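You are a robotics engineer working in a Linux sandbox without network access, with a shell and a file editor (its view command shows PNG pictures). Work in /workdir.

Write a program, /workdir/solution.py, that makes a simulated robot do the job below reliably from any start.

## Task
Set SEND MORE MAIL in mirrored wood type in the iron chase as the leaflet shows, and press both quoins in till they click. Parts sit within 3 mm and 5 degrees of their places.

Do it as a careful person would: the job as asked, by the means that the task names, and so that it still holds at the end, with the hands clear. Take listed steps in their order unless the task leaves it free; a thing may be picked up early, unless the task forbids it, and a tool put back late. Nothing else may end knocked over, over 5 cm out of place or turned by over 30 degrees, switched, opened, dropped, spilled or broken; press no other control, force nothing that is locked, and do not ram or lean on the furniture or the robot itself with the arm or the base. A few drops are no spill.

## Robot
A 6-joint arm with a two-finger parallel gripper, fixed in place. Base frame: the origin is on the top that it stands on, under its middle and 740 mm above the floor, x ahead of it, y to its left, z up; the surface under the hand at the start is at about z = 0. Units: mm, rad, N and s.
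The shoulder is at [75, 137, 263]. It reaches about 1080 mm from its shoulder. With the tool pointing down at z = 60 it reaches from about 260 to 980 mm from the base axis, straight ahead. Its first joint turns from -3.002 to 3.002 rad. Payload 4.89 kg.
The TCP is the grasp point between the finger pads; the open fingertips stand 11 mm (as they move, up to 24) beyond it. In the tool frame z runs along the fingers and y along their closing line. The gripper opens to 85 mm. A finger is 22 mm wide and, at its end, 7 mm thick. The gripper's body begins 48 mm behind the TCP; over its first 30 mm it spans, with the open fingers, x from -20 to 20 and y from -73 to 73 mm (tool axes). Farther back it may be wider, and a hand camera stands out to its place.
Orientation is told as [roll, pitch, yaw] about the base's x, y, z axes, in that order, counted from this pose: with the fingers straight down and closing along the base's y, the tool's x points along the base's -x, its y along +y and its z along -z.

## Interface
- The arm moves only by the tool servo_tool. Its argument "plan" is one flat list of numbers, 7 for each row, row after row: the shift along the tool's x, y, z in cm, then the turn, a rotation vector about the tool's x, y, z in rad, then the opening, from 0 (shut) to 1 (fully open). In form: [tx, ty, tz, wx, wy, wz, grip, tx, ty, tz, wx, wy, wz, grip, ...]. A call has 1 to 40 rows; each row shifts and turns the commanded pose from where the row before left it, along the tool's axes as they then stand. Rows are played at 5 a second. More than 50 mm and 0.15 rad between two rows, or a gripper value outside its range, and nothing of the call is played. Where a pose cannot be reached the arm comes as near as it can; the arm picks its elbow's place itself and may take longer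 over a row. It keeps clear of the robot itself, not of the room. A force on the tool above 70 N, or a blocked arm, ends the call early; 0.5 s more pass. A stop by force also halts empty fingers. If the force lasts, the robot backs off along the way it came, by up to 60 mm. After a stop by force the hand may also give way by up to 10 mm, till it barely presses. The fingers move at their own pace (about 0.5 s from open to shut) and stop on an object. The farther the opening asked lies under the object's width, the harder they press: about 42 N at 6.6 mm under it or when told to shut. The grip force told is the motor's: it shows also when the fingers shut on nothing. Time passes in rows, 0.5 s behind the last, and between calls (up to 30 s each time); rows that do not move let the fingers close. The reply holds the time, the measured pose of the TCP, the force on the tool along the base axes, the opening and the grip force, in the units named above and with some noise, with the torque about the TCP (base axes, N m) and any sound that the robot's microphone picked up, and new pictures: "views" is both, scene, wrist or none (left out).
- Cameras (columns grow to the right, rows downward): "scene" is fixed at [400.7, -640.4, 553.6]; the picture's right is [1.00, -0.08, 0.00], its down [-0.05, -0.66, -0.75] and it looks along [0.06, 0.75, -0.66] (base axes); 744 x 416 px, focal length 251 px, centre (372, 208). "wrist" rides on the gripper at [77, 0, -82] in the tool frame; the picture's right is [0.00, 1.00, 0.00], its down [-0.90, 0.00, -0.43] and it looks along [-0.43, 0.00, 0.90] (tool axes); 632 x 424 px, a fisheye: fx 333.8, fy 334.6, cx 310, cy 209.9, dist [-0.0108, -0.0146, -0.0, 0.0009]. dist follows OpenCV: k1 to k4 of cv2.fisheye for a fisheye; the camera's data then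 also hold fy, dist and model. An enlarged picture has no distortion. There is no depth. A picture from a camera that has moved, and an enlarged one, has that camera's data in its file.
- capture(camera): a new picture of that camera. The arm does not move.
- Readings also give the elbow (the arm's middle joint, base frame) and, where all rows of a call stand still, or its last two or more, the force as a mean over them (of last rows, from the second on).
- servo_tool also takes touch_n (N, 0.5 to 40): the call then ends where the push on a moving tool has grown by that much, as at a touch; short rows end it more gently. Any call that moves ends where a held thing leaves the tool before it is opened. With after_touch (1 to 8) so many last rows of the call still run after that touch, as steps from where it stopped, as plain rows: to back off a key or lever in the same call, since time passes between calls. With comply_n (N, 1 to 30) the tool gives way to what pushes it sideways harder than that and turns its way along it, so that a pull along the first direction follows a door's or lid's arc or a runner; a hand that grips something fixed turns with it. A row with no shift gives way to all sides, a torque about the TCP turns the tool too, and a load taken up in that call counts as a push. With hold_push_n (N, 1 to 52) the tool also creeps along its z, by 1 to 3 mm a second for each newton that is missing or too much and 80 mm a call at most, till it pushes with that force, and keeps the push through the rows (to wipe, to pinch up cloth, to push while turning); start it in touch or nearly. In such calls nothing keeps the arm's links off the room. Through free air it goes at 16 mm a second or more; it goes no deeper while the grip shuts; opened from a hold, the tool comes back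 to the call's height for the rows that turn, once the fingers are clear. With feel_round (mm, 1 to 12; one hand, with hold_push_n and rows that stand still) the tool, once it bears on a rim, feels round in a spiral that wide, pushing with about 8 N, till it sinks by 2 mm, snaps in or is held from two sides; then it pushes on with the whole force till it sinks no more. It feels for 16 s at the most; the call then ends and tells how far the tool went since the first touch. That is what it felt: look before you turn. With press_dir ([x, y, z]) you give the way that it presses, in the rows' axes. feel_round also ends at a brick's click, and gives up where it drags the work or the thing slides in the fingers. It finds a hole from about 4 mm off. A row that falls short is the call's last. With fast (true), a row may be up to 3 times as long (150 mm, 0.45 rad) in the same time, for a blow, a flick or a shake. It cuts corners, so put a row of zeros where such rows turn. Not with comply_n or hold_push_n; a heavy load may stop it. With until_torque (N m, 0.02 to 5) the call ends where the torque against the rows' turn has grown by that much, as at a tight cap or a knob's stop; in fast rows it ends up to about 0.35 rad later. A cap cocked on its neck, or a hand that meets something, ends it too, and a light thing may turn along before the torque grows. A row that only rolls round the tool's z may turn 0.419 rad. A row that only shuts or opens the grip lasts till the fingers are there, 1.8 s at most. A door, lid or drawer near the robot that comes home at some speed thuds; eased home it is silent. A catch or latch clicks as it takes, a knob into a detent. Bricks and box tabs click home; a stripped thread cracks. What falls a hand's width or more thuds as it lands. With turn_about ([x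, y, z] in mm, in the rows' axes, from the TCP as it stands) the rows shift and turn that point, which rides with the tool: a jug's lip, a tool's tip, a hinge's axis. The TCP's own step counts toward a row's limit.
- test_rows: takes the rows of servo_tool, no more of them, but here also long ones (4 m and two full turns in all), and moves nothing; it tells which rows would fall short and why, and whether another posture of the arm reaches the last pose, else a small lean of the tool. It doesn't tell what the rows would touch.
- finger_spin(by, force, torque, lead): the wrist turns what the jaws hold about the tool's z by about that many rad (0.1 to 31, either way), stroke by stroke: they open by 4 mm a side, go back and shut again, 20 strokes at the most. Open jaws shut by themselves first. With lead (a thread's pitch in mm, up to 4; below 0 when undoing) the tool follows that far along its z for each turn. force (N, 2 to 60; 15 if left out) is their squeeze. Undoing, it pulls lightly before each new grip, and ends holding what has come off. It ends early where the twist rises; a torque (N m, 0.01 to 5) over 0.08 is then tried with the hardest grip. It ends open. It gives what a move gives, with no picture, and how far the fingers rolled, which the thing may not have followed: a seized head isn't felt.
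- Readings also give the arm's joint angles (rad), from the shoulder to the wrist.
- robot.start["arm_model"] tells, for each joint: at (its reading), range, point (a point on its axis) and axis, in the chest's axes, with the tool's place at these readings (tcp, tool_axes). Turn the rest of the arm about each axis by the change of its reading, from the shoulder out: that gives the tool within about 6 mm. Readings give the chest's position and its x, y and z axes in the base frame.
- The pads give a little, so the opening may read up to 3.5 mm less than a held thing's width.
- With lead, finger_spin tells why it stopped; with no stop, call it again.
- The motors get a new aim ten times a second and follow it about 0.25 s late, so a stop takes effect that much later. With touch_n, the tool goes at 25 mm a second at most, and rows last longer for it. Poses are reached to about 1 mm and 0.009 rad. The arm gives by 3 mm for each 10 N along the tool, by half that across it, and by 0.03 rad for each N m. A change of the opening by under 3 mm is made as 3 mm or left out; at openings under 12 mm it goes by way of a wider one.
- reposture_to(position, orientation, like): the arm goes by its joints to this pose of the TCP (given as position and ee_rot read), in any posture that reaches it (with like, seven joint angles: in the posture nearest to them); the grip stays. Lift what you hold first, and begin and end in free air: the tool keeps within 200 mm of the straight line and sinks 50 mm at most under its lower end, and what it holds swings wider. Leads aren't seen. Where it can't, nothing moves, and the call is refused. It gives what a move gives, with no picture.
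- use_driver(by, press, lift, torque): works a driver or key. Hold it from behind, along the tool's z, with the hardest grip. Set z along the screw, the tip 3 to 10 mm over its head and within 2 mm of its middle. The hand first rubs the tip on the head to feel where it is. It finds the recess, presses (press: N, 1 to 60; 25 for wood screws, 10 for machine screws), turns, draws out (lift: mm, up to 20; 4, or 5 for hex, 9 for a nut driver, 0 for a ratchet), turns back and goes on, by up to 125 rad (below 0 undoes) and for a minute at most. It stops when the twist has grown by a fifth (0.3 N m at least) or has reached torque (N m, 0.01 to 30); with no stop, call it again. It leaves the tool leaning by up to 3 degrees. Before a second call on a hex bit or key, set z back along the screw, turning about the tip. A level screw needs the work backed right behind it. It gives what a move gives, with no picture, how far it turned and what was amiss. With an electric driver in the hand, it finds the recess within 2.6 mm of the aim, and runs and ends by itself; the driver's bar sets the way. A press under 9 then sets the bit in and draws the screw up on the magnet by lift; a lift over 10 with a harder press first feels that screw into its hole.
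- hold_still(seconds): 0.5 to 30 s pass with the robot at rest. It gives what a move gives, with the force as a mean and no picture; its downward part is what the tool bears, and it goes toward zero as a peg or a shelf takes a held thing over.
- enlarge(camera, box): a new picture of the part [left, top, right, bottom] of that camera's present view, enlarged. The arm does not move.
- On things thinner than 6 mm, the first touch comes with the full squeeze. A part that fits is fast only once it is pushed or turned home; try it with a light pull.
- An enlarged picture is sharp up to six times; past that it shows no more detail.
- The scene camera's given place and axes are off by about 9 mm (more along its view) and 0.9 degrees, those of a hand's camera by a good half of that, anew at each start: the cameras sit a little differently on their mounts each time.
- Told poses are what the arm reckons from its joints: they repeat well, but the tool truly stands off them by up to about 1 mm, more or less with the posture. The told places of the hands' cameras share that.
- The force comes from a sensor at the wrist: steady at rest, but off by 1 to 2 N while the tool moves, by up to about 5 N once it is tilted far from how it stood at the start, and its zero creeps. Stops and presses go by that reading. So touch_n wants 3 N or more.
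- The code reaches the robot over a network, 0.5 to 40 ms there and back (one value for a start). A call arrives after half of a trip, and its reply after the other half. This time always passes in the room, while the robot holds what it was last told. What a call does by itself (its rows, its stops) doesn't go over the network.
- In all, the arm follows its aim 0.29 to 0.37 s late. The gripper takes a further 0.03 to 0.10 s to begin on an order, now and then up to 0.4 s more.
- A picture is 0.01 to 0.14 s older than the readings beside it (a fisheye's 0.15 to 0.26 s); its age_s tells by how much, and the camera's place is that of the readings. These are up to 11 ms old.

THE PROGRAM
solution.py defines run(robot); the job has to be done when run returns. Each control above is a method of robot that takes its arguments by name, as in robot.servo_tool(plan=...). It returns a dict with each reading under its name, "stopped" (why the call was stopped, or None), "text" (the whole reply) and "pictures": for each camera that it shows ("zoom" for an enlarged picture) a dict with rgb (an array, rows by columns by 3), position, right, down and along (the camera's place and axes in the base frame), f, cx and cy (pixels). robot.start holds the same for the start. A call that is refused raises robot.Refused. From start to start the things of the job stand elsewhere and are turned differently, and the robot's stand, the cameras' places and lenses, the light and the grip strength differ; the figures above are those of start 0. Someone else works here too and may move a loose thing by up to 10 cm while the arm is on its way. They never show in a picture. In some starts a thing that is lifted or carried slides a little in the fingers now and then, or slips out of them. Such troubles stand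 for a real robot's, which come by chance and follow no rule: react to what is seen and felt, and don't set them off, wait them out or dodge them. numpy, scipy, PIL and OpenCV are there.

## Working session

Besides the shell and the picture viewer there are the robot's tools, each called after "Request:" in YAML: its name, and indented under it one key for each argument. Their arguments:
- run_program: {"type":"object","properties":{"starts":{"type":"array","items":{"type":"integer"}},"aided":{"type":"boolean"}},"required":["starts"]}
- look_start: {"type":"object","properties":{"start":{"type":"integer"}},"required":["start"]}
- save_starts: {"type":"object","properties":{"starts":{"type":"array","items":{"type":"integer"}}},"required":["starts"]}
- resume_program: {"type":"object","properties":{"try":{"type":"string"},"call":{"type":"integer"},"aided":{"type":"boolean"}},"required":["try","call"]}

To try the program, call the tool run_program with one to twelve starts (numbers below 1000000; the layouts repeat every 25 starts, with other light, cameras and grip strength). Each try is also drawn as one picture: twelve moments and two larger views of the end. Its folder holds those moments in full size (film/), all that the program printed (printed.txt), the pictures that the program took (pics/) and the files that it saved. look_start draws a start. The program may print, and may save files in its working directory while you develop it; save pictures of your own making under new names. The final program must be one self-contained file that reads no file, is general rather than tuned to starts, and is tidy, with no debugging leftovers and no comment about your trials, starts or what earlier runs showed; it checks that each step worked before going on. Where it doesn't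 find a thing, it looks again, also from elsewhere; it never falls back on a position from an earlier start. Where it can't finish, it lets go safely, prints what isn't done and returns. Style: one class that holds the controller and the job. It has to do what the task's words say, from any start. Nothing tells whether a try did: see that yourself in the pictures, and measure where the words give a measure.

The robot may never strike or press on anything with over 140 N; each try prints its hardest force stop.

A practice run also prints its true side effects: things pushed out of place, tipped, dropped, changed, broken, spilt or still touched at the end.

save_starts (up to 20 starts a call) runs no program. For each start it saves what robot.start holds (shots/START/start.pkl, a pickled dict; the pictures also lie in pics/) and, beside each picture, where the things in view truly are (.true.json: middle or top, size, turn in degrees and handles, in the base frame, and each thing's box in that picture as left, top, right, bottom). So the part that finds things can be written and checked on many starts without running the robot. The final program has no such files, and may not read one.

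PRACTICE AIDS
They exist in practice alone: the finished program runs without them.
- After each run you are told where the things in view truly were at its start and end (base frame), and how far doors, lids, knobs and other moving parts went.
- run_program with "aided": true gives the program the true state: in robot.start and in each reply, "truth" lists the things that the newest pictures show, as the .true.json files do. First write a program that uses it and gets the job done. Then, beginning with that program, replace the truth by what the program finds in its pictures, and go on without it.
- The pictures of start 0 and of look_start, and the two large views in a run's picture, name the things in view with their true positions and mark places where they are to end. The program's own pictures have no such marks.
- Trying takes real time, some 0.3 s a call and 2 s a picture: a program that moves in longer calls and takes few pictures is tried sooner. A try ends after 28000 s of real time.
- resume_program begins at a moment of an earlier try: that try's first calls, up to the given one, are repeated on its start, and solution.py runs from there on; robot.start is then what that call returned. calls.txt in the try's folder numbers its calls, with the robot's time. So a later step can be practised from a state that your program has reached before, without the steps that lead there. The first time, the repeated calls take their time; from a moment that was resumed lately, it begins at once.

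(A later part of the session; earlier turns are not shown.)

Request:
run_program:
  starts: [0,1,2,4]
  aided: true

```text
start 0: the program crashed; ended at 5440 s after 3864 calls; force stops 0; side effects: none; picture: runs/031_start0/film.png
truly, at the start (base frame, mm): side furniture strip middle [917.0, -63.0, 8.0], turned 36.0 degrees; letter s block middle [747.0, -319.0, 12.0], turned -57.0 degrees; letter e block middle [719.0, -251.0, 12.0], turned -12.0 degrees; letter n block middle [663.0, -217.0, 12.0], turned 105.0 degrees; letter d block middle [506.0, -429.0, 12.0], turned -88.0 degrees; thin reglet strip middle [961.0, 187.0, 4.0], turned -137.0 degrees; letter m block middle [616.0, -515.0, 12.0], turned 96.0 degrees; letter o block middle [903.0, -315.0, 12.0], turned 99.0 degrees; letter r block middle [533.0, -157.0, 12.0], turned -2.0 degrees; letter e block middle [896.0, -187.0, 12.0], turned -109.0 degrees; thin reglet strip middle [1081.0, -171.0, 4.0], turned 13.0 degrees; letter m block middle [583.0, -370.0, 12.0], turned 27.0 degrees; letter a block middle [381.0, -135.0, 12.0], turned 86.0 degrees; letter i block middle [611.0, -259.0, 12.0], turned 25.0 degrees; letter l block middle [819.0, -283.0, 12.0], turned 33.0 degrees; blank spacer middle [826.0, 119.0, 8.0], turned 146.0 degrees
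truly, at the end (base frame, mm): side furniture strip middle [917.0, -63.0, 8.0], turned 36.0 degrees; letter s block middle [749.0, 4.0, 18.0], turned 45.0 degrees; letter e block middle [722.0, -94.0, 18.0], turned 45.0 degrees; letter n block middle [711.0, -34.0, 18.0], turned 45.0 degrees; letter d block middle [689.0, -56.0, 18.0], turned 45.0 degrees; thin reglet strip middle [736.0, -44.0, 14.0], turned -135.0 degrees; letter m block middle [820.0, -72.0, 18.0], turned 45.0 degrees; letter o block middle [759.0, -57.0, 18.0], turned 45.0 degrees; letter r block middle [740.0, -76.0, 18.0], turned 45.0 degrees; letter e block middle [731.0, -14.0, 18.0], turned 45.0 degrees; thin reglet strip middle [772.0, -80.0, 14.0], turned 45.0 degrees; letter m block middle [782.0, -34.0, 18.0], turned 45.0 degrees; letter a block middle [796.0, -95.0, 18.0], turned 45.0 degrees; letter i block middle [781.0, -109.0, 18.0], turned 45.0 degrees; letter l block middle [768.0, -122.0, 18.0], turned 45.0 degrees; blank spacer middle [754.0, -134.0, 14.0], turned 45.0 degrees
538 the reglet does not sit in its slot
996 the reglet could not be set
1380 the reglet could not be set
1721 the reglet could not be set
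2034 the reglet could not be set
2479 the reglet could not be set
2932 the reglet could not be set
3387 the reglet could not be set
3863 the reglet could not be set
3864 the reglet could not be set
16 checked; off: side>quoi 90.8,-17.9,-9 | m>M -0.6,-2.9,-0 | a>A 0.1,-2.2,-0 | i>I 0.4,-2.2,-0
leans 0 drags 5
Traceback (most recent call last):
  File "solution.py", line 1841, in persist
    return step(*arguments)
  File "solution.py", line 1864, in compose
    self.persist(self.fill, slot, times=8)
    ~~~~~~~~~~~~^^^^^^^^^^^^^^^^^^^^^^^^^^
  File "solution.py", line 1841, in persist
    return step(*arguments)
  File "solution.py", line 1929, in fill
    def fill(s, slot): s.say('FILL', slot.number, slot.kind.name); os.path.exists(f'state_s{slot.number:02d}.pkl') or s.state(f's{slot.number:02d}'); super().fill(slot)
                                                                                                                                                      ~~~~~~~~~~~~^^^^^^
  File "solution.py", line 1858, in fill
    raise RuntimeError(f"the {slot.kind.name} could not be set")
RuntimeError: the reglet could not be set

During handling of the above exception, another exception occurred:

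Traceback (most recent call last):
  File "solution.py", line 1983, in run
    try: j.work()
         ~~~~~~^^
  File "solution.py", line 1893, in work
    self.persist(step)
    ~~~~~~~~~~~~^^^^^^
  File "solution.py", line 1843, in persist
    self.on_trouble(trouble)
    ~~~~~~~~~~~~~~~^^^^^^^^^
  File "solution.py", line 1938, in on_trouble
    if s.troubles > 9: raise KeyError('too many troubles')
                       ^^^^^^^^^^^^^^^^^^^^^^^^^^^^^^^^^^^
KeyError: 'too many troubles'

start 1: the program crashed; ended at 1524 s after 889 calls; force stops 0; side effects: none; picture: runs/031_start1/film.png
truly, at the start (base frame, mm): side furniture strip middle [882.0, 377.0, 8.0], turned 21.0 degrees; letter s block middle [402.0, -379.0, 12.0], turned -103.0 degrees; letter e block middle [420.0, -295.0, 12.0], turned 138.0 degrees; letter n block middle [631.0, -316.0, 12.0], turned -145.0 degrees; letter d block middle [868.0, -95.0, 12.0], turned -112.0 degrees; thin reglet strip middle [838.0, 206.0, 4.0], turned -107.0 degrees; letter m block middle [321.0, -65.0, 12.0], turned -50.0 degrees; letter o block middle [588.0, -261.0, 12.0], turned -23.0 degrees; letter r block middle [533.0, -138.0, 12.0], turned -46.0 degrees; letter e block middle [411.0, -122.0, 12.0], turned 73.0 degrees; thin reglet strip middle [1019.0, -51.0, 4.0], turned -73.0 degrees; letter m block middle [478.0, -317.0, 12.0], turned -33.0 degrees; letter a block middle [667.0, -225.0, 12.0], turned -45.0 degrees; letter i block middle [787.0, -135.0, 12.0], turned 59.0 degrees; letter l block middle [600.0, -146.0, 12.0], turned 172.0 degrees; blank spacer middle [788.0, 110.0, 8.0], turned -12.0 degrees
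truly, at the end (base frame, mm): side furniture strip middle [636.0, -38.0, 14.0], turned 45.0 degrees; letter s block middle [678.0, 75.0, 18.0], turned 45.0 degrees; letter e block middle [660.0, 57.0, 18.0], turned 45.0 degrees; letter n block middle [640.0, 37.0, 18.0], turned -135.0 degrees; letter d block middle [618.0, 15.0, 18.0], turned 45.0 degrees; thin reglet strip middle [665.0, 26.0, 14.0], turned -135.0 degrees; letter m block middle [747.0, 1.0, 18.0], turned 45.0 degrees; letter o block middle [688.0, 14.0, 18.0], turned 45.0 degrees; letter r block middle [669.0, -6.0, 18.0], turned 45.0 degrees; letter e block middle [651.0, -23.0, 18.0], turned 45.0 degrees; thin reglet strip middle [701.0, -9.0, 14.0], turned 45.0 degrees; letter m block middle [711.0, 36.0, 18.0], turned 45.0 degrees; letter a block middle [724.0, -22.0, 18.0], turned 45.0 degrees; letter i block middle [708.0, -38.0, 18.0], turned 45.0 degrees; letter l block middle [696.0, -50.0, 18.0], turned 45.0 degrees; blank spacer middle [683.0, -63.0, 14.0], turned 45.0 degrees
ere it was
755 the quoin is no longer where it was
816 the quoin is no longer where it was
844 the quoin is no longer where it was
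862 the quoin can be neither gripped nor slid
888 the quoin is no longer where it was
889 the quoin is no longer where it was
16 checked; off: side>S 357.0,69.2,-24
leans 0 drags 19
Traceback (most recent call last):
  File "solution.py", line 1841, in persist
    return step(*arguments)
  File "solution.py", line 1864, in compose
    self.persist(self.fill, slot, times=8)
    ~~~~~~~~~~~~^^^^^^^^^^^^^^^^^^^^^^^^^^
  File "solution.py", line 1841, in persist
    return step(*arguments)
  File "solution.py", line 1929, in fill
    def fill(s, slot): s.say('FILL', slot.number, slot.kind.name); os.path.exists(f'state_s{slot.number:02d}.pkl') or s.state(f's{slot.number:02d}'); super().fill(slot)
                                                                                                                                                      ~~~~~~~~~~~~^^^^^^
  File "solution.py", line 1856, in fill
    self.advance(slot)
    ~~~~~~~~~~~~^^^^^^
  File "solution.py", line 1821, in advance
    self.drag_free(parts[-1], slot)
    ~~~~~~~~~~~~~~^^^^^^^^^^^^^^^^^
  File "solution.py", line 1580, in drag_free
    self.look_again(self.loose[-1])
    ~~~~~~~~~~~~~~~^^^^^^^^^^^^^^^^
  File "solution.py", line 1325, in look_again
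    self.lose(part, "is no longer where it was")
    ~~~~~~~~~^^^^^^^^^^^^^^^^^^^^^^^^^^^^^^^^^^^
  File "solution.py", line 1958, in lose
    super().lose(part, reason)
    ~~~~~~~~~~~~^^^^^^^^^^^^^^
  File "solution.py", line 1316, in lose
    raise RuntimeError(f"the {part.kind.name} {reason}")
RuntimeError: the quoin is no longer where it was

During handling of the above exception, another exception occurred:

Traceback (most recent call last):
  File "solution.py", line 1983, in run
    try: j.work()
         ~~~~~~^^
  File "solution.py", line 1893, in work
    self.persist(step)
    ~~~~~~~~~~~~^^^^^^
  File "solution.py", line 1843, in persist
    self.on_trouble(trouble)
    ~~~~~~~~~~~~~~~^^^^^^^^^
  File "solution.py", line 1938, in on_trouble
    if s.troubles > 9: raise KeyError('too many troubles')
                       ^^^^^^^^^^^^^^^^^^^^^^^^^^^^^^^^^^^
KeyError: 'too many troubles'

start 2: the program ran to its end; ended at 1358 s after 844 calls; force stops 0; side effects: none; picture: runs/031_start2/film.png
truly, at the start (base frame, mm): side furniture strip middle [1000.0, 212.0, 8.0], turned -144.0 degrees; letter s block middle [644.0, -404.0, 12.0], turned -175.0 degrees; letter e block middle [912.0, -259.0, 12.0], turned -135.0 degrees; letter n block middle [440.0, -180.0, 12.0], turned 27.0 degrees; letter d block middle [455.0, -370.0, 12.0], turned 84.0 degrees; thin reglet strip middle [1007.0, 32.0, 4.0], turned 49.0 degrees; letter m block middle [599.0, -313.0, 12.0], turned 140.0 degrees; letter o block middle [839.0, -380.0, 12.0], turned 67.0 degrees; letter r block middle [660.0, -480.0, 12.0], turned 96.0 degrees; letter e block middle [501.0, -225.0, 12.0], turned 137.0 degrees; thin reglet strip middle [949.0, -158.0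, 4.0], turned 127.0 degrees; letter m block middle [692.0, -235.0, 12.0], turned -115.0 degrees; letter a block middle [622.0, -183.0, 12.0], turned 132.0 degrees; letter i block middle [874.0, -188.0, 12.0], turned 165.0 degrees; letter l block middle [529.0, -275.0, 12.0], turned -163.0 degrees; blank spacer middle [940.0, -63.0, 8.0], turned -159.0 degrees
truly, at the end (base frame, mm): side furniture strip middle [707.0, -109.0, 14.0], turned -135.0 degrees; letter s block middle [749.0, 4.0, 18.0], turned 45.0 degrees; letter e block middle [722.0, -94.0, 18.0], turned 45.0 degrees; letter n block middle [711.0, -33.0, 18.0], turned 45.0 degrees; letter d block middle [689.0, -56.0, 18.0], turned 45.0 degrees; thin reglet strip middle [736.0, -44.0, 14.0], turned 45.0 degrees; letter m block middle [782.0, -34.0, 18.0], turned 45.0 degrees; letter o block middle [759.0, -57.0, 18.0], turned 45.0 degrees; letter r block middle [740.0, -76.0, 18.0], turned 45.0 degrees; letter e block middle [731.0, -14.0, 18.0], turned 45.0 degrees; thin reglet strip middle [772.0, -80.0, 14.0], turned 45.0 degrees; letter m block middle [817.0, -70.0, 18.0], turned 45.0 degrees; letter a block middle [794.0, -93.0, 18.0], turned 45.0 degrees; letter i block middle [779.0, -108.0, 18.0], turned -135.0 degrees; letter l block middle [767.0, -120.0, 18.0], turned 45.0 degrees; blank spacer middle [754.0, -133.0, 14.0], turned -135.0 degrees
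477 the arm was stopped on its way: stopped in row 19: the held thing left the tool; the commanded pose is now the measured one
519 the L is no longer where it was
560 the L is no longer where it was
595 the L is no longer where it was
The forme is set, and both quoins have clicked home.
16 checked; off: 
leans 0 drags 4

start 4: the program crashed; ended at 2704 s after 2683 calls; force stops 0; side effects: none; picture: runs/031_start4/film.png
truly, at the start (base frame, mm): side furniture strip middle [394.0, -118.0, 8.0], turned -86.0 degrees; letter s block middle [438.0, -805.0, 12.0], turned 7.0 degrees; letter e block middle [458.0, -643.0, 12.0], turned -160.0 degrees; letter n block middle [516.0, -906.0, 12.0], turned -69.0 degrees; letter d block middle [110.0, -810.0, 12.0], turned 59.0 degrees; thin reglet strip middle [644.0, -250.0, 4.0], turned 76.0 degrees; letter m block middle [306.0, -612.0, 12.0], turned 145.0 degrees; letter o block middle [278.0, -720.0, 12.0], turned -56.0 degrees; letter r block middle [449.0, -889.0, 12.0], turned 170.0 degrees; letter e block middle [355.0, -925.0, 12.0], turned -174.0 degrees; thin reglet strip middle [363.0, -350.0, 4.0], turned -21.0 degrees; letter m block middle [392.0, -679.0, 12.0], turned -168.0 degrees; letter a block middle [353.0, -747.0, 12.0], turned -80.0 degrees; letter i block middle [514.0, -744.0, 12.0], turned 80.0 degrees; letter l block middle [539.0, -512.0, 12.0], turned 52.0 degrees; blank spacer middle [419.0, -258.0, 8.0], turned -115.0 degrees
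truly, at the end (base frame, mm): side furniture strip middle [327.0, -527.0, 14.0], turned -90.0 degrees; letter s block middle [276.0, -417.0, 18.0], turned 90.0 degrees; letter e block middle [276.0, -443.0, 18.0], turned 90.0 degrees; letter n block middle [276.0, -471.0, 18.0], turned -90.0 degrees; letter d block middle [276.0, -502.0, 18.0], turned 90.0 degrees; thin reglet strip middle [302.0, -461.0, 14.0], turned -90.0 degrees; letter m block middle [327.0, -422.0, 18.0], turned 90.0 degrees; letter o block middle [327.0, -454.0, 18.0], turned -90.0 degrees; letter r block middle [327.0, -481.0, 18.0], turned 90.0 degrees; letter e block middle [327.0, -506.0, 18.0], turned 90.0 degrees; thin reglet strip middle [352.0, -461.0, 14.0], turned 90.0 degrees; letter m block middle [377.0, -421.0, 18.0], turned 90.0 degrees; letter a block middle [377.0, -454.0, 18.0], turned 90.0 degrees; letter i block middle [377.0, -475.0, 18.0], turned 90.0 degrees; letter l block middle [377.0, -493.0, 18.0], turned 90.0 degrees; blank spacer middle [377.0, -511.0, 14.0], turned -90.0 degrees
175 the D or something beside it was in the way of the fingers
368 the R slipped out of the fingers
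688 the foot strip does not lie against the type
730 the foot strip has to be looked at anew
951 the foot strip can be neither gripped nor slid
1037 the foot strip can be neither gripped nor slid
1116 the foot strip can be neither gripped nor slid
1235 the foot strip can be neither gripped nor slid
1967 the foot strip could not be set
2683 the foot strip could not be set
16 checked; off: side>M 303.0,-16.9,-176
leans 3 drags 11
Traceback (most recent call last):
  File "solution.py", line 1841, in persist
    return step(*arguments)
  File "solution.py", line 1929, in fill
    def fill(s, slot): s.say('FILL', slot.number, slot.kind.name); os.path.exists(f'state_s{slot.number:02d}.pkl') or s.state(f's{slot.number:02d}'); super().fill(slot)
                                                                                                                                                      ~~~~~~~~~~~~^^^^^^
  File "solution.py", line 1858, in fill
    raise RuntimeError(f"the {slot.kind.name} could not be set")
RuntimeError: the foot strip could not be set

During handling of the above exception, another exception occurred:

Traceback (most recent call last):
  File "solution.py", line 1983, in run
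    try: j.work()
         ~~~~~~^^
  File "solution.py", line 1893, in work
    self.persist(step)
    ~~~~~~~~~~~~^^^^^^
  File "solution.py", line 1841, in persist
    return step(*arguments)
  File "solution.py", line 1864, in compose
    self.persist(self.fill, slot, times=8)
    ~~~~~~~~~~~~^^^^^^^^^^^^^^^^^^^^^^^^^^
  File "solution.py", line 1843, in persist
    self.on_trouble(trouble)
    ~~~~~~~~~~~~~~~^^^^^^^^^
  File "solution.py", line 1938, in on_trouble
    if s.troubles > 9: raise KeyError('too many troubles')
                       ^^^^^^^^^^^^^^^^^^^^^^^^^^^^^^^^^^^
KeyError: 'too many troubles'
```

```bash
cd /workdir && wc -l src/*.py tails/*.py
```

```text
    45 src/00_head.py
    31 src/05_kit.py
   150 src/10_math.py
   207 src/20_vision_math.py
   326 src/25_parts.py
   173 src/30_class.py
   396 src/40_survey.py
   252 src/50_handle.py
   320 src/60_set.py
     4 src/99_tail.py
    45 tails/collect.py
    76 tails/dev.py
     4 tails/full.py
     5 tails/r.py
     5 tails/survey.py
    35 tails/x.py
  2074 total
```

```bash
cd /workdir && cat src/00_head.py src/05_kit.py src/10_math.py
```

```text
"""Set SEND MORE MAIL in the iron chase as the leaflet shows, and lock it with both quoins.

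Lengths are in mm, angles in rad. The chase's frame has its origin on the table under the middle of
the chase, x along the lines of type and y towards the leaflet. A part's own axes are those it has
in the finished forme.
"""
import re
from collections import Counter
from itertools import product
from types import SimpleNamespace as Record

import cv2
import numpy as np
from scipy.ndimage import gaussian_filter, map_coordinates, maximum_filter
from scipy.optimize import least_squares
from scipy.spatial.transform import Rotation

PI = np.pi
UP = np.array([0.0, 0.0, 1.0])
TOOL_DOWN = np.diag([-1.0, 1.0, -1.0])
FULL_OPENING = 85.0
PAD_HALF_WIDTH, FINGERTIP, FINGER = 11.0, 6.5, 11.7     # a finger is thicker above its tip
TIP_CLEARANCE, HOVER, LIFT = 1.8, 55.0, 36.0
CAMERA_PLACE = np.array([77.0, 0.0, -82.0])
CAMERA_TILT = 0.445
SURVEY_HEIGHT = 400.0
FINE_STEP = 0.35
PRESS_FORCE = 54.0

# The arm: where its first two axes cross, its links, and the offsets of its wrist.
SHOULDER = np.array([60.0, 0.0, 263.0])
UPPER_ARM, FOREARM = 425.0, 392.0
WRIST_ASIDE, WRIST_LINK, TOOL_LENGTH = 134.0, 100.0, 242.0
HOUSING_ASIDE, HOUSING_RADIUS = 142.0, 76.0             # the shoulder's housing stands out to the arm's left
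ROBOT_FOOT = np.array([0.0, -37, 0]), np.eye(3), np.array([145.0, 182, 102])    # middle, axes and half size

# The chase: half sizes of its opening, frame and bed plate, and the heights of its bed and rim.
INNER, OUTER, PLATE = np.array([66.5, 90.0]), np.array([80.2, 103.6]), np.array([92.5, 112.0])
BED, RIM = 6.0, 22.0

# The leaflet leans back on its stand, back to back with the stand of another kit.
STAND_HALF_WIDTH, STAND_HEIGHT, STAND_LEAN, STAND_DEPTH = 210.0, 261.0, 151.0, 225.0
STAND_SLOPE = np.array([0, STAND_LEAN, STAND_HEIGHT]) / np.hypot(STAND_LEAN, STAND_HEIGHT)
REAR_STAND_FOOT = 560.0

# Tints of the materials against the table's: log of red/green, of green/blue, and of green.
TINTS = {"table": [(0.0, 0.0, -0.2), (0.05, 0.08, -0.7)], "grey": [(0.03, -0.10, -0.4)],
         "wood": [(0.31, 0.43, -0.5), (0.26, 0.31, -0.7)], "dark": [(0.22, -0.02, -1.1), (0.12, -0.06, -0.7)],
         "pale": [(0.18, 0.20, 0.05)], "red": [(0.50, 0.23, -0.7)], "brass": [(0.28, 0.68, -0.4)]}

# The letters' widths, and the outlines of their mirrored faces as x, y pairs in half millimetres.
LETTERS = {
    "S": (27, "-7 -39 -15 -35 -21 -28 -24 -19 -24 -8 -21 0 -16 6 -8 10 1 13 4 17 2 21 -3 21 -7 18 -7 13 -23 13 "
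              "-23 20 -20 28 -14 35 -7 38 0 39 6 38 13 35 20 28 23 20 23 9 20 1 15 -5 8 -9 -3 -13 -6 -16 -4 -20 "
              "1 -21 6 -19 8 -12 24 -12 24 -19 21 -28 14 -35 6 -39"),
    "E": (24, "-21 -39 -21 -20 4 -20 4 -9 -17 -9 -17 10 4 10 4 20 -21 20 -21 39 21 39 21 -39"),
    "N": (32, "-29 -39 -29 39 -11 39 -11 6 11 39 29 39 29 -39 11 -39 11 -6 -11 -39"),
    "D": (31, "-14 -35 -24 -22 -28 0 -24 22 -14 35 2 39 28 39 28 -39 2 -39, 8 -19 8 19 -3 17 -7 12 -8 0 -7 -12 -3 -17"),
    "M": (35, "-32 -39 -32 39 -8 39 0 -1 8 39 32 39 32 -39 15 -39 15 -2 6 -39 -6 -39 -15 -2 -15 -39"),
    "O": (29, "0 -39 -10 -36 -18 -29 -24 -17 -26 0 -24 17 -18 29 -10 36 0 39 10 36 18 29 24 17 26 0 24 -17 18 -29 "
              "10 -36, 0 -20 6 -17 9 -7 9 7 6 17 0 20 -6 17 -9 7 -9 -7 -6 -17"),
    "R": (26, "-23 -39 -13 -7 -20 1 -23 10 -23 21 -18 32 -8 39 23 39 23 -39 6 -39 6 -11 3 -11 -6 -39, "
              "-4 8 6 7 6 21 -2 21 -6 15"),
    "A": (30, "27 -39 11 -39 8 -28 -8 -28 -11 -39 -27 -39 -9 39 9 39, 5 -10 0 14 -5 -10"),
    "I": (13, "-10 -39 -10 39 10 39 10 -39"),
    "L": (22, "-19 -39 -19 -18 3 -18 3 39 19 39 19 -39")}

# The other parts' sizes and materials. A quoin is a steel block with a brass key on top.
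BLANKS = {"spacer": ((14, 42, 16), "pale"), "reglet": ((114, 8.5, 16), "pale"),
          "side strip": ((17, 143, 16), "red"), "foot strip": ((131, 17, 16), "dark")}
QUOIN_BODY, QUOIN_KEY = (36, 18, 14), (24, 12, 8)
TYPE_LENGTH, TYPE_BODY, TYPE_FACE = 42.0, 20.0, 3.0
TYPE_TOP = BED + TYPE_BODY + TYPE_FACE
LINES = (("S", "E", "N", "D"), ("M", "O", "R", "E"), ("M", "A", "I", "L", "spacer"))



def unit(v):
    return v / np.maximum(np.linalg.norm(v, axis=-1, keepdims=True), 1e-9)


def dot(a, b):
    return np.sum(a * b, axis=-1)


def wrap(angle):
    return (angle + PI) % (2 * PI) - PI


def heading(angle):
    return np.stack([np.cos(angle), np.sin(angle), np.zeros_like(angle, float)], axis=-1)


def turn(axis, angle):
    """Rotation matrices about a unit axis."""
    vector = np.asarray(axis, float) * np.asarray(angle, float)[..., None]
    return Rotation.from_rotvec(vector.reshape(-1, 3)).as_matrix().reshape(vector.shape + (3,))


def turn_vector(matrix):
    return Rotation.from_matrix(matrix).as_rotvec()


def spin(angle):
    return turn(UP, angle)


def yaw_of(axes):
    return np.arctan2(axes[1, 0], axes[0, 0])


def tool_axes(camera_side, pitch=0.0):
    """The hand pointing down, its camera to the given side; a pitch tips the fingers that way."""
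    yaw = np.arctan2(-camera_side[1], -camera_side[0])
    return spin(yaw) @ TOOL_DOWN @ turn([0, 1, 0], pitch)


def tip_reach(opening):
    """How far the fingertips stand beyond the TCP."""
    return float(np.interp(opening, [0, 17, 30, 44, 60, 85], [24.1, 24.2, 23.6, 22.1, 19.2, 10.8]))


def corners(half):
    return np.array(list(product((-1, 1), repeat=3))) * half


def box_distance(points, centre, axes, half):
    """Signed distance from points to a box."""
    excess = np.abs((points - centre) @ axes) - half
    return np.linalg.norm(np.maximum(excess, 0), axis=-1) + np.minimum(excess.max(axis=-1), 0)


def stand_distance(points, stand):
    """Signed distance from points to a leaflet's stand, a wedge with its foot edge along x."""
    local = (points - stand.centre) @ stand.axes
    from_top = local[..., 1:] - [STAND_LEAN, STAND_HEIGHT]
    front, back = STAND_SLOPE[1:], unit(np.array([STAND_LEAN - STAND_DEPTH, STAND_HEIGHT]))
    profile = np.where((from_top @ front > 0) & (from_top @ back > 0), np.linalg.norm(from_top, axis=-1),
                       np.maximum(from_top @ [-front[1], front[0]], from_top @ [back[1], -back[0]]))
    beside = np.abs(local[..., 0]) - STAND_HALF_WIDTH
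    return np.hypot(np.maximum(profile, 0), np.maximum(beside, 0)) + np.minimum(np.maximum(profile, beside), 0)


def posture(position, axes):
    """The arm's angles and joint places for tool poses, given singly or as arrays."""
    fingers = axes[..., 2]
    wrist = position - TOOL_LENGTH * fingers
    offset = wrist - SHOULDER
    radius = np.maximum(np.hypot(offset[..., 0], offset[..., 1]), WRIST_ASIDE)
    base = np.arctan2(offset[..., 1], offset[..., 0]) - np.arcsin(WRIST_ASIDE / radius)
    ahead, aside = heading(base), heading(base + PI / 2)
    link = unit(np.cross(fingers, aside))
    across = np.cross(link, fingers)
    out, height = dot(offset - WRIST_LINK * link, ahead), (offset - WRIST_LINK * link)[..., 2]
    span = np.maximum(np.hypot(out, height), 1.0)
    rise = np.arctan2(height, out) + np.arccos(
        np.clip((UPPER_ARM ** 2 + span ** 2 - FOREARM ** 2) / (2 * UPPER_ARM * span), -1, 1))
    elbow = SHOULDER + UPPER_ARM * (np.cos(rise)[..., None] * ahead + np.sin(rise)[..., None] * UP)
    angles = np.stack([base, np.arctan2(link[..., 2], dot(link, ahead)), np.arcsin(dot(fingers, aside)),
                       np.arctan2(dot(np.cross(across, axes[..., 1]), fingers), dot(across, axes[..., 1]))], -1)
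    works = ((span < UPPER_ARM + FOREARM - 6) & (span > 190) & (out > 120)
             & (np.abs(angles) < [2.85, 1.45, 1.25, 2.97]).all(axis=-1))
    return Record(angles=angles, works=works, span=span, elbow=elbow, wrist=wrist, link=link, aside=aside)


def axes_at(angles):
    """The tool's axes for the angles that posture() gives: base, outward lean, side lean, roll."""
    return (spin(angles[..., 0]) @ turn([0, -1, 0], angles[..., 1]) @ turn([1, 0, 0], angles[..., 2])
            @ TOOL_DOWN @ spin(angles[..., 3]))


def hand_balls(opening):
    """Balls (x, y, z, radius) in the tool frame that cover the fingers, and the rest of the hand."""
    tip, gap = tip_reach(opening), opening / 2
    fingers, body = [], [(0, 0, -60, 30), (0, 0, -95, 42), (-25, 0, -95, 30), (83, 0, -93, 24), (55, 0, -100, 18)]
    for side in (-1, 1):
        fingers += [(x, side * (gap + 3.3), tip - 3.3, 3.6) for x in (-8.2, -4, 0, 4, 8.2)]
        fingers += [(x, side * (gap + 6.5), tip - back, 7) for x in (-4.5, 4.5) for back in (12, 20, 30)]
        body += [(0, side * (gap + 16), tip - 48, 14), (0, side * (gap / 2 + 35), -52, 20),
                 (0, side * (gap / 2 + 30), -72, 22)]
    return np.array(fingers, float), np.array(body, float)


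def arm_balls(position, axes):
    """Centres and radii of balls that cover the arm's links for an array of tool poses."""
    arm = posture(position, axes)
    fingers, aside = axes[..., 2], arm.aside
    knuckle = arm.wrist - WRIST_LINK * arm.link
    links = [(SHOULDER + 133 * aside, arm.elbow + 133 * aside, [74] * 3 + [50] * 9 + [76] * 3),
             (arm.elbow + 7 * aside, knuckle - 127 * aside, [71, 71, 71, 64, 46] + [42] * 7 + [65]),
             (knuckle - 90 * aside, knuckle, [42] * 4),
             (knuckle - 23 * arm.link, arm.wrist, [45] * 5),
             (arm.wrist - 25 * fingers, position - 125 * fingers, [44] * 6)]
    centres = [a + (b - a) * t for a, b, radii in links for t in np.linspace(0, 1, len(radii))]
    return np.stack(centres, axis=-2), np.concatenate([radii for _, _, radii in links]), arm.works


def stack(poses):
    return np.array([pose[0] for pose in poses]), np.array([pose[1] for pose in poses])


def line(start, end, step=40.0, turn_step=0.12):
    """Poses on the straight line between two (position, axes) pairs, the first left out."""
    vector = turn_vector(end[1] @ start[1].T)
    angle = np.linalg.norm(vector)
    count = int(max(1, np.ceil(np.linalg.norm(end[0] - start[0]) / step), np.ceil(angle / turn_step)))
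    t = np.arange(1, count + 1) / count
    return start[0] + t[:, None] * (end[0] - start[0]), turn(unit(vector), t * angle) @ start[1]


def sweep(start, end):
    """Like line(), but turning the wrist's joints evenly, the long way round if need be."""
    first, last = posture(*start).angles, posture(*end).angles
    change = np.abs(last - first)
    angle = change[1] + change[2] + abs((last - first) @ [1, 0, 0, -1]) + 0.5 * change[0]
    count = int(max(1, np.ceil(np.linalg.norm(end[0] - start[0]) / 40), np.ceil(angle / 0.13)))
    t = np.arange(1, count + 1)[:, None] / count
    return start[0] + t * (end[0] - start[0]), axes_at(first + t * (last - first))


def halfway(positions, axes):
    """The poses in the middle between neighbouring ones."""
    turns = turn_vector(axes[1:] @ axes[:-1].transpose(0, 2, 1))
    return (positions[1:] + positions[:-1]) / 2, Rotation.from_rotvec(turns / 2).as_matrix() @ axes[:-1]
```

```bash
cd /workdir && cat src/20_vision_math.py
```

```text
def project(view, points):
    """Pixel indices (column, row) of points in a view."""
    local = (points - view.position) @ view.axes
    x, y, z = local[..., 0], local[..., 1], local[..., 2]
    if view.dist is None:
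        scale = 1 / np.maximum(z, 1e-3)
    else:
        radius = np.maximum(np.hypot(x, y), 1e-9)
        angle = np.arctan2(radius, z)
        scale = angle * np.polyval(np.r_[view.dist[::-1], 1], angle ** 2) / radius
    return np.stack([view.fx * x * scale + view.cx - 0.5, view.fy * y * scale + view.cy - 0.5], axis=-1)


def remounted(view, mount):
    """The view with its camera shifted and turned from where it was told to be."""
    position, axes = view.told
    return Record(**{**vars(view), "position": position + axes @ mount[:3],
                     "axes": axes @ Rotation.from_rotvec(mount[3:]).as_matrix()})


def clear_of_hand(view, position, axes, opening):
    """The pixels of a hand camera's view that show the room."""
    free = np.ones(view.rgb.shape[:2], np.uint8)
    if view.dist is not None:
        free = cv2.circle(0 * free, (int(view.cx), int(view.cy)), 335, 1, -1)
    ring = np.stack([np.cos(np.arange(12) * PI / 6), np.sin(np.arange(12) * PI / 6)], axis=-1)
    for *place, radius in np.concatenate(hand_balls(opening)):
        if place[0] < 40 and place[2] > -60:
            centre = position + axes @ place
            across = np.linalg.svd((centre - view.position)[None])[2][1:]
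            outline = project(view, centre + 1.1 * radius * ring @ across)
            cv2.fillConvexPoly(free, np.clip(outline, -5000, 5000).astype(np.int32), 0)
    return free > 0


def sample(image, pixels):
    """Image values at pixel positions, linearly interpolated."""
    where = [pixels[..., 1], pixels[..., 0]]
    if image.ndim == 2:
        return map_coordinates(image, where, order=1, mode="nearest")
    return np.stack([map_coordinates(image[..., k], where, order=1, mode="nearest")
                     for k in range(image.shape[2])], axis=-1)


def is_seen(view, pixels):
    """Whether pixels lie in the picture and clear of the hand."""
    rows, columns = view.free.shape
    u, v = np.rint(pixels[..., 0]), np.rint(pixels[..., 1])
    inside = (u >= 1) & (u < columns - 1) & (v >= 1) & (v < rows - 1)
    return inside & view.free[np.clip(v, 0, rows - 1).astype(int), np.clip(u, 0, columns - 1).astype(int)]


def level_grid(centre, yaw, size, step):
    """Points of a level rectangle; columns run along its x axis, rows along its y axis."""
    x, y = np.meshgrid(*[(np.arange(n) - (n - 1) / 2) * step for n in np.rint(np.array(size) / step).astype(int)])
    return np.asarray(centre, float) + x[..., None] * heading(yaw) + y[..., None] * heading(yaw + PI / 2)


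def rectify(view, grid):
    """The view's colours on a grid of points, and where these are seen."""
    pixels = project(view, grid)
    seen = is_seen(view, pixels)
    pixels = np.clip(pixels, -10, 5000).astype(np.float32)
    return cv2.remap(view.rgb, pixels, None, cv2.INTER_LINEAR, borderMode=cv2.BORDER_REPLICATE), seen


def log_grey(rgb):
    return np.log(rgb.mean(axis=-1) + 8).astype(np.float32)


def chase_candidates(view, centre, size, step, yaws):
    """Places where a view shows a dark frame of the chase's size: (score, centre, yaw), best first."""
    found = []
    middle = (INNER + OUTER) / 2
    for yaw in yaws:
        grid = level_grid([centre[0], centre[1], 16], yaw, (size, size), step)
        rgb, seen = rectify(view, grid)
        grey, sides = log_grey(rgb), []
        for axis in (0, 1):
            window = [max(1, int(6 / step))] * 2
            window[1 - axis] = int(1.8 * INNER[1 - axis] / step)
            band = cv2.blur(grey, tuple(window))
            band[cv2.blur(seen.astype(np.float32), tuple(window)) < 0.7] = np.nan
            for sign in (-1, 1):
                on, inside, outside = (np.roll(band, -sign * round((middle[axis] + shift) / step), 1 - axis)
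                                       for shift in (0, -22, 22))
                sides.append(np.clip(np.nan_to_num(np.minimum(inside, outside) - on), -1, 0.6))
        score = (np.mean(sides, axis=0) + np.min(sides, axis=0)) / 2
        score = cv2.GaussianBlur(score, (0, 0), 1.0)
        peaks = np.argwhere((score == maximum_filter(score, int(60 / step))) & (score > 0.05))
        found += [(float(score[r, c]), grid[r, c] * [1, 1, 0], yaw) for r, c in peaks]
    kept = []
    for candidate in sorted(found, key=lambda c: -c[0]):
        if all(np.linalg.norm(candidate[1] - other[1]) > 60 for other in kept):
            kept.append(candidate)
    return kept


def chase_edges(eye, with_bed=False):
    """The frame's edges as seen from a place in the chase's frame: points, and normals towards the lighter side."""
    points, normals = [], []
    for axis, sign in product((0, 1), (-1, 1)):
        offset = sign * eye[axis]
        edges = [(OUTER, RIM, 1, offset < OUTER[axis]), (INNER, RIM, -1, offset > INNER[axis]),
                 (INNER, RIM, 1, offset < INNER[axis] - 0.25 * eye[2] and not with_bed),
                 (OUTER, BED, 1, offset > OUTER[axis] and with_bed), (INNER, BED, -1, offset < INNER[axis] and with_bed)]
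        for half, height, lighter, _ in filter(lambda edge: edge[3], edges):
            line = np.full((21, 3), height - 0.15)
            line[:, axis] = sign * half[axis]
            line[:, 1 - axis] = np.linspace(-0.85, 0.85, 21) * INNER[1 - axis]
            points.append(line)
            normals.append(np.tile(np.eye(3)[axis] * sign * lighter, (21, 1)))
    return np.concatenate(points), np.concatenate(normals)


def edge_pixels(view, image, points, normals, reach):
    """Where the image rises most steeply along each normal, and which of these places count."""
    shifts = np.linspace(-reach, reach, 41)
    pixels = project(view, points[:, None] + shifts[:, None] * normals[:, None])
    slope = gaussian_filter(sample(image, pixels), (0, 1.5), order=(0, 1), mode="nearest")
    best = np.clip(slope.argmax(axis=1), 1, 39)
    before, peak, after = (slope[np.arange(len(best)), best + k] for k in (-1, 0, 1))
    fraction = np.clip((after - before) / np.maximum(2 * (2 * peak - before - after), 1e-9), -0.5, 0.5)
    shift = shifts[best] + fraction * (shifts[1] - shifts[0])
    good = is_seen(view, pixels).all(axis=1) & (best > 1) & (best < 39) & (peak > 0.15 * np.median(peak))
    return project(view, points + shift[:, None] * normals), good


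def edge_misfit(view, points, normals, pixels):
    """How far found edge pixels lie from the edges through these points, in mm along the normals."""
    here = project(view, points)
    along = unit(project(view, points + np.cross(UP, normals)) - here)
    across = np.stack([-along[:, 1], along[:, 0]], axis=-1)
    return dot(pixels - here, across) / dot(project(view, points + normals) - here, across)


def sighting_misfit(view, sighting, centre, axes):
    points, normals, pixels = sighting
    return edge_misfit(view, centre + points @ axes.T, normals @ axes.T, pixels)


def sight_chase(view, chase, reach):
    """The chase's edges as found near where they are expected: points, normals and pixels."""
    points, normals = chase_edges((view.position - chase.centre) @ chase.axes)
    reach += np.linalg.norm(view.position - chase.centre) / view.fx
    pixels, good = edge_pixels(view, log_grey(view.rgb), chase.centre + points @ chase.axes.T,
                               normals @ chase.axes.T, reach)
    return points[good], normals[good], pixels[good]


def match_chase(view, guess):
    """Where the chase's edges match a view best near a guess, and the share of them that does."""
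    grey = cv2.GaussianBlur(log_grey(view.rgb), (0, 0), 1.0)
    points, normals = (column[::2] for column in chase_edges((view.position - guess.centre) @ guess.axes, True))
    pose = np.r_[guess.centre, yaw_of(guess.axes)]
    shifts = np.array(list(product(range(-8, 9), range(-8, 9), (-1, 0, 1), (-1, 0, 1))))
    for margin, step in ((4, [2.5, 2.5, 0, 0.11]), (3, [2.5, 2.5, 8, 0.04]), (2, [0.7, 0.7, 4, 0.015]),
                         (1.5, [0.3, 0.3, 2, 0.005])):
        poses = pose + shifts * step
        inside, outside = (project(view, poses[:, None, :3] + (points + s * normals) @ spin(-poses[:, 3]))
                           for s in (-margin, margin))
        contrast = np.clip((sample(grey, outside) - sample(grey, inside)) / 0.25, -1, 1) * is_seen(view, outside)
        pose = poses[contrast.mean(axis=1).argmax()]
    return Record(centre=pose[:3], axes=spin(pose[3]), score=contrast.mean(axis=1).max())


def fit_mount(views, matches, chase, trust):
    """The camera's mount and the chase's place that explain the chase's edges in all views."""
    def misfit(p):
        centre = np.r_[p[6:8], chase.centre[2]]
        return np.concatenate([sighting_misfit(remounted(view, p[:6]), sighting, centre, spin(p[8]))
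                               for view, sighting in zip(views, sightings)]
                              + [np.repeat((p - first) * weights, 100)])

    sightings = [sight_chase(view, match, 2.5) for view, match in zip(views, matches)]
    pose = first = np.r_[np.zeros(6), chase.centre[:2], yaw_of(chase.axes)]
    weights = np.r_[[0.002] * 3, [1] * 3, trust, trust, 150 * trust]
    for scale in (2.0, 0.6, 0.3):
        fit = least_squares(misfit, pose, loss="cauchy", f_scale=scale, x_scale=[1, 1, 1] + [0.005] * 3 + [1, 1, 0.01])
        pose = fit.x
        found = Record(centre=np.r_[pose[6:8], chase.centre[2]], axes=spin(pose[8]))
        sightings = [sight_chase(remounted(view, pose[:6]), found, 2.0) for view in views]
    return pose[:6], found, np.percentile(np.abs(fit.fun[:-900]), 70)


def fit_stand(views, frame, poses):
    """The best match for a leaflet's white margin, near any of the poses (x, y, yaw) in a frame: (score, stand)."""
    tints = [cv2.GaussianBlur(np.log(view.rgb + 8), (0, 0), 0.8) for view in views]
    across, up = np.linspace(-200, 200, 24)[:, None] * [1, 0, 0], np.linspace(15, 285, 12)[:, None] * STAND_SLOPE
    points = np.concatenate([across, up + [STAND_HALF_WIDTH, 0, 0], up - [STAND_HALF_WIDTH, 0, 0]])
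    inwards = np.repeat([STAND_SLOPE, [-1, 0, 0], [1, 0, 0]], [24, 12, 12], axis=0)
    poses = np.array(list(poses))
    for margin, step in ((6, [3, 2, 0.01]), (3, [1, 0.7, 0.003]), (2.5, [0, 0, 0])):
        axes = frame.axes @ spin(poses[:, 2])
        centres = frame.centre + (axes[:, :, :2] @ poses[:, :2, None])[..., 0]
        score = 0
        for view, tint in zip(views, tints):
            inside, outside = (project(view, centres[:, None] + (points + s * inwards) @ axes.transpose(0, 2, 1))
                               for s in (margin, -margin))
            change = sample(tint, inside) - sample(tint, outside)
            contrast = np.clip(change @ [10, -20, 10], -1, 1) + np.clip(2.5 * np.abs(change[..., 1]), 0, 0.5)
            score = score + (contrast * (is_seen(view, inside) & is_seen(view, outside))).mean(axis=1) / len(views)
        best = score.argmax()
        poses = poses[best] + np.array(list(product(range(-4, 5), repeat=3))) * step
    return score[best], Record(centre=centres[best], axes=axes[best])
```

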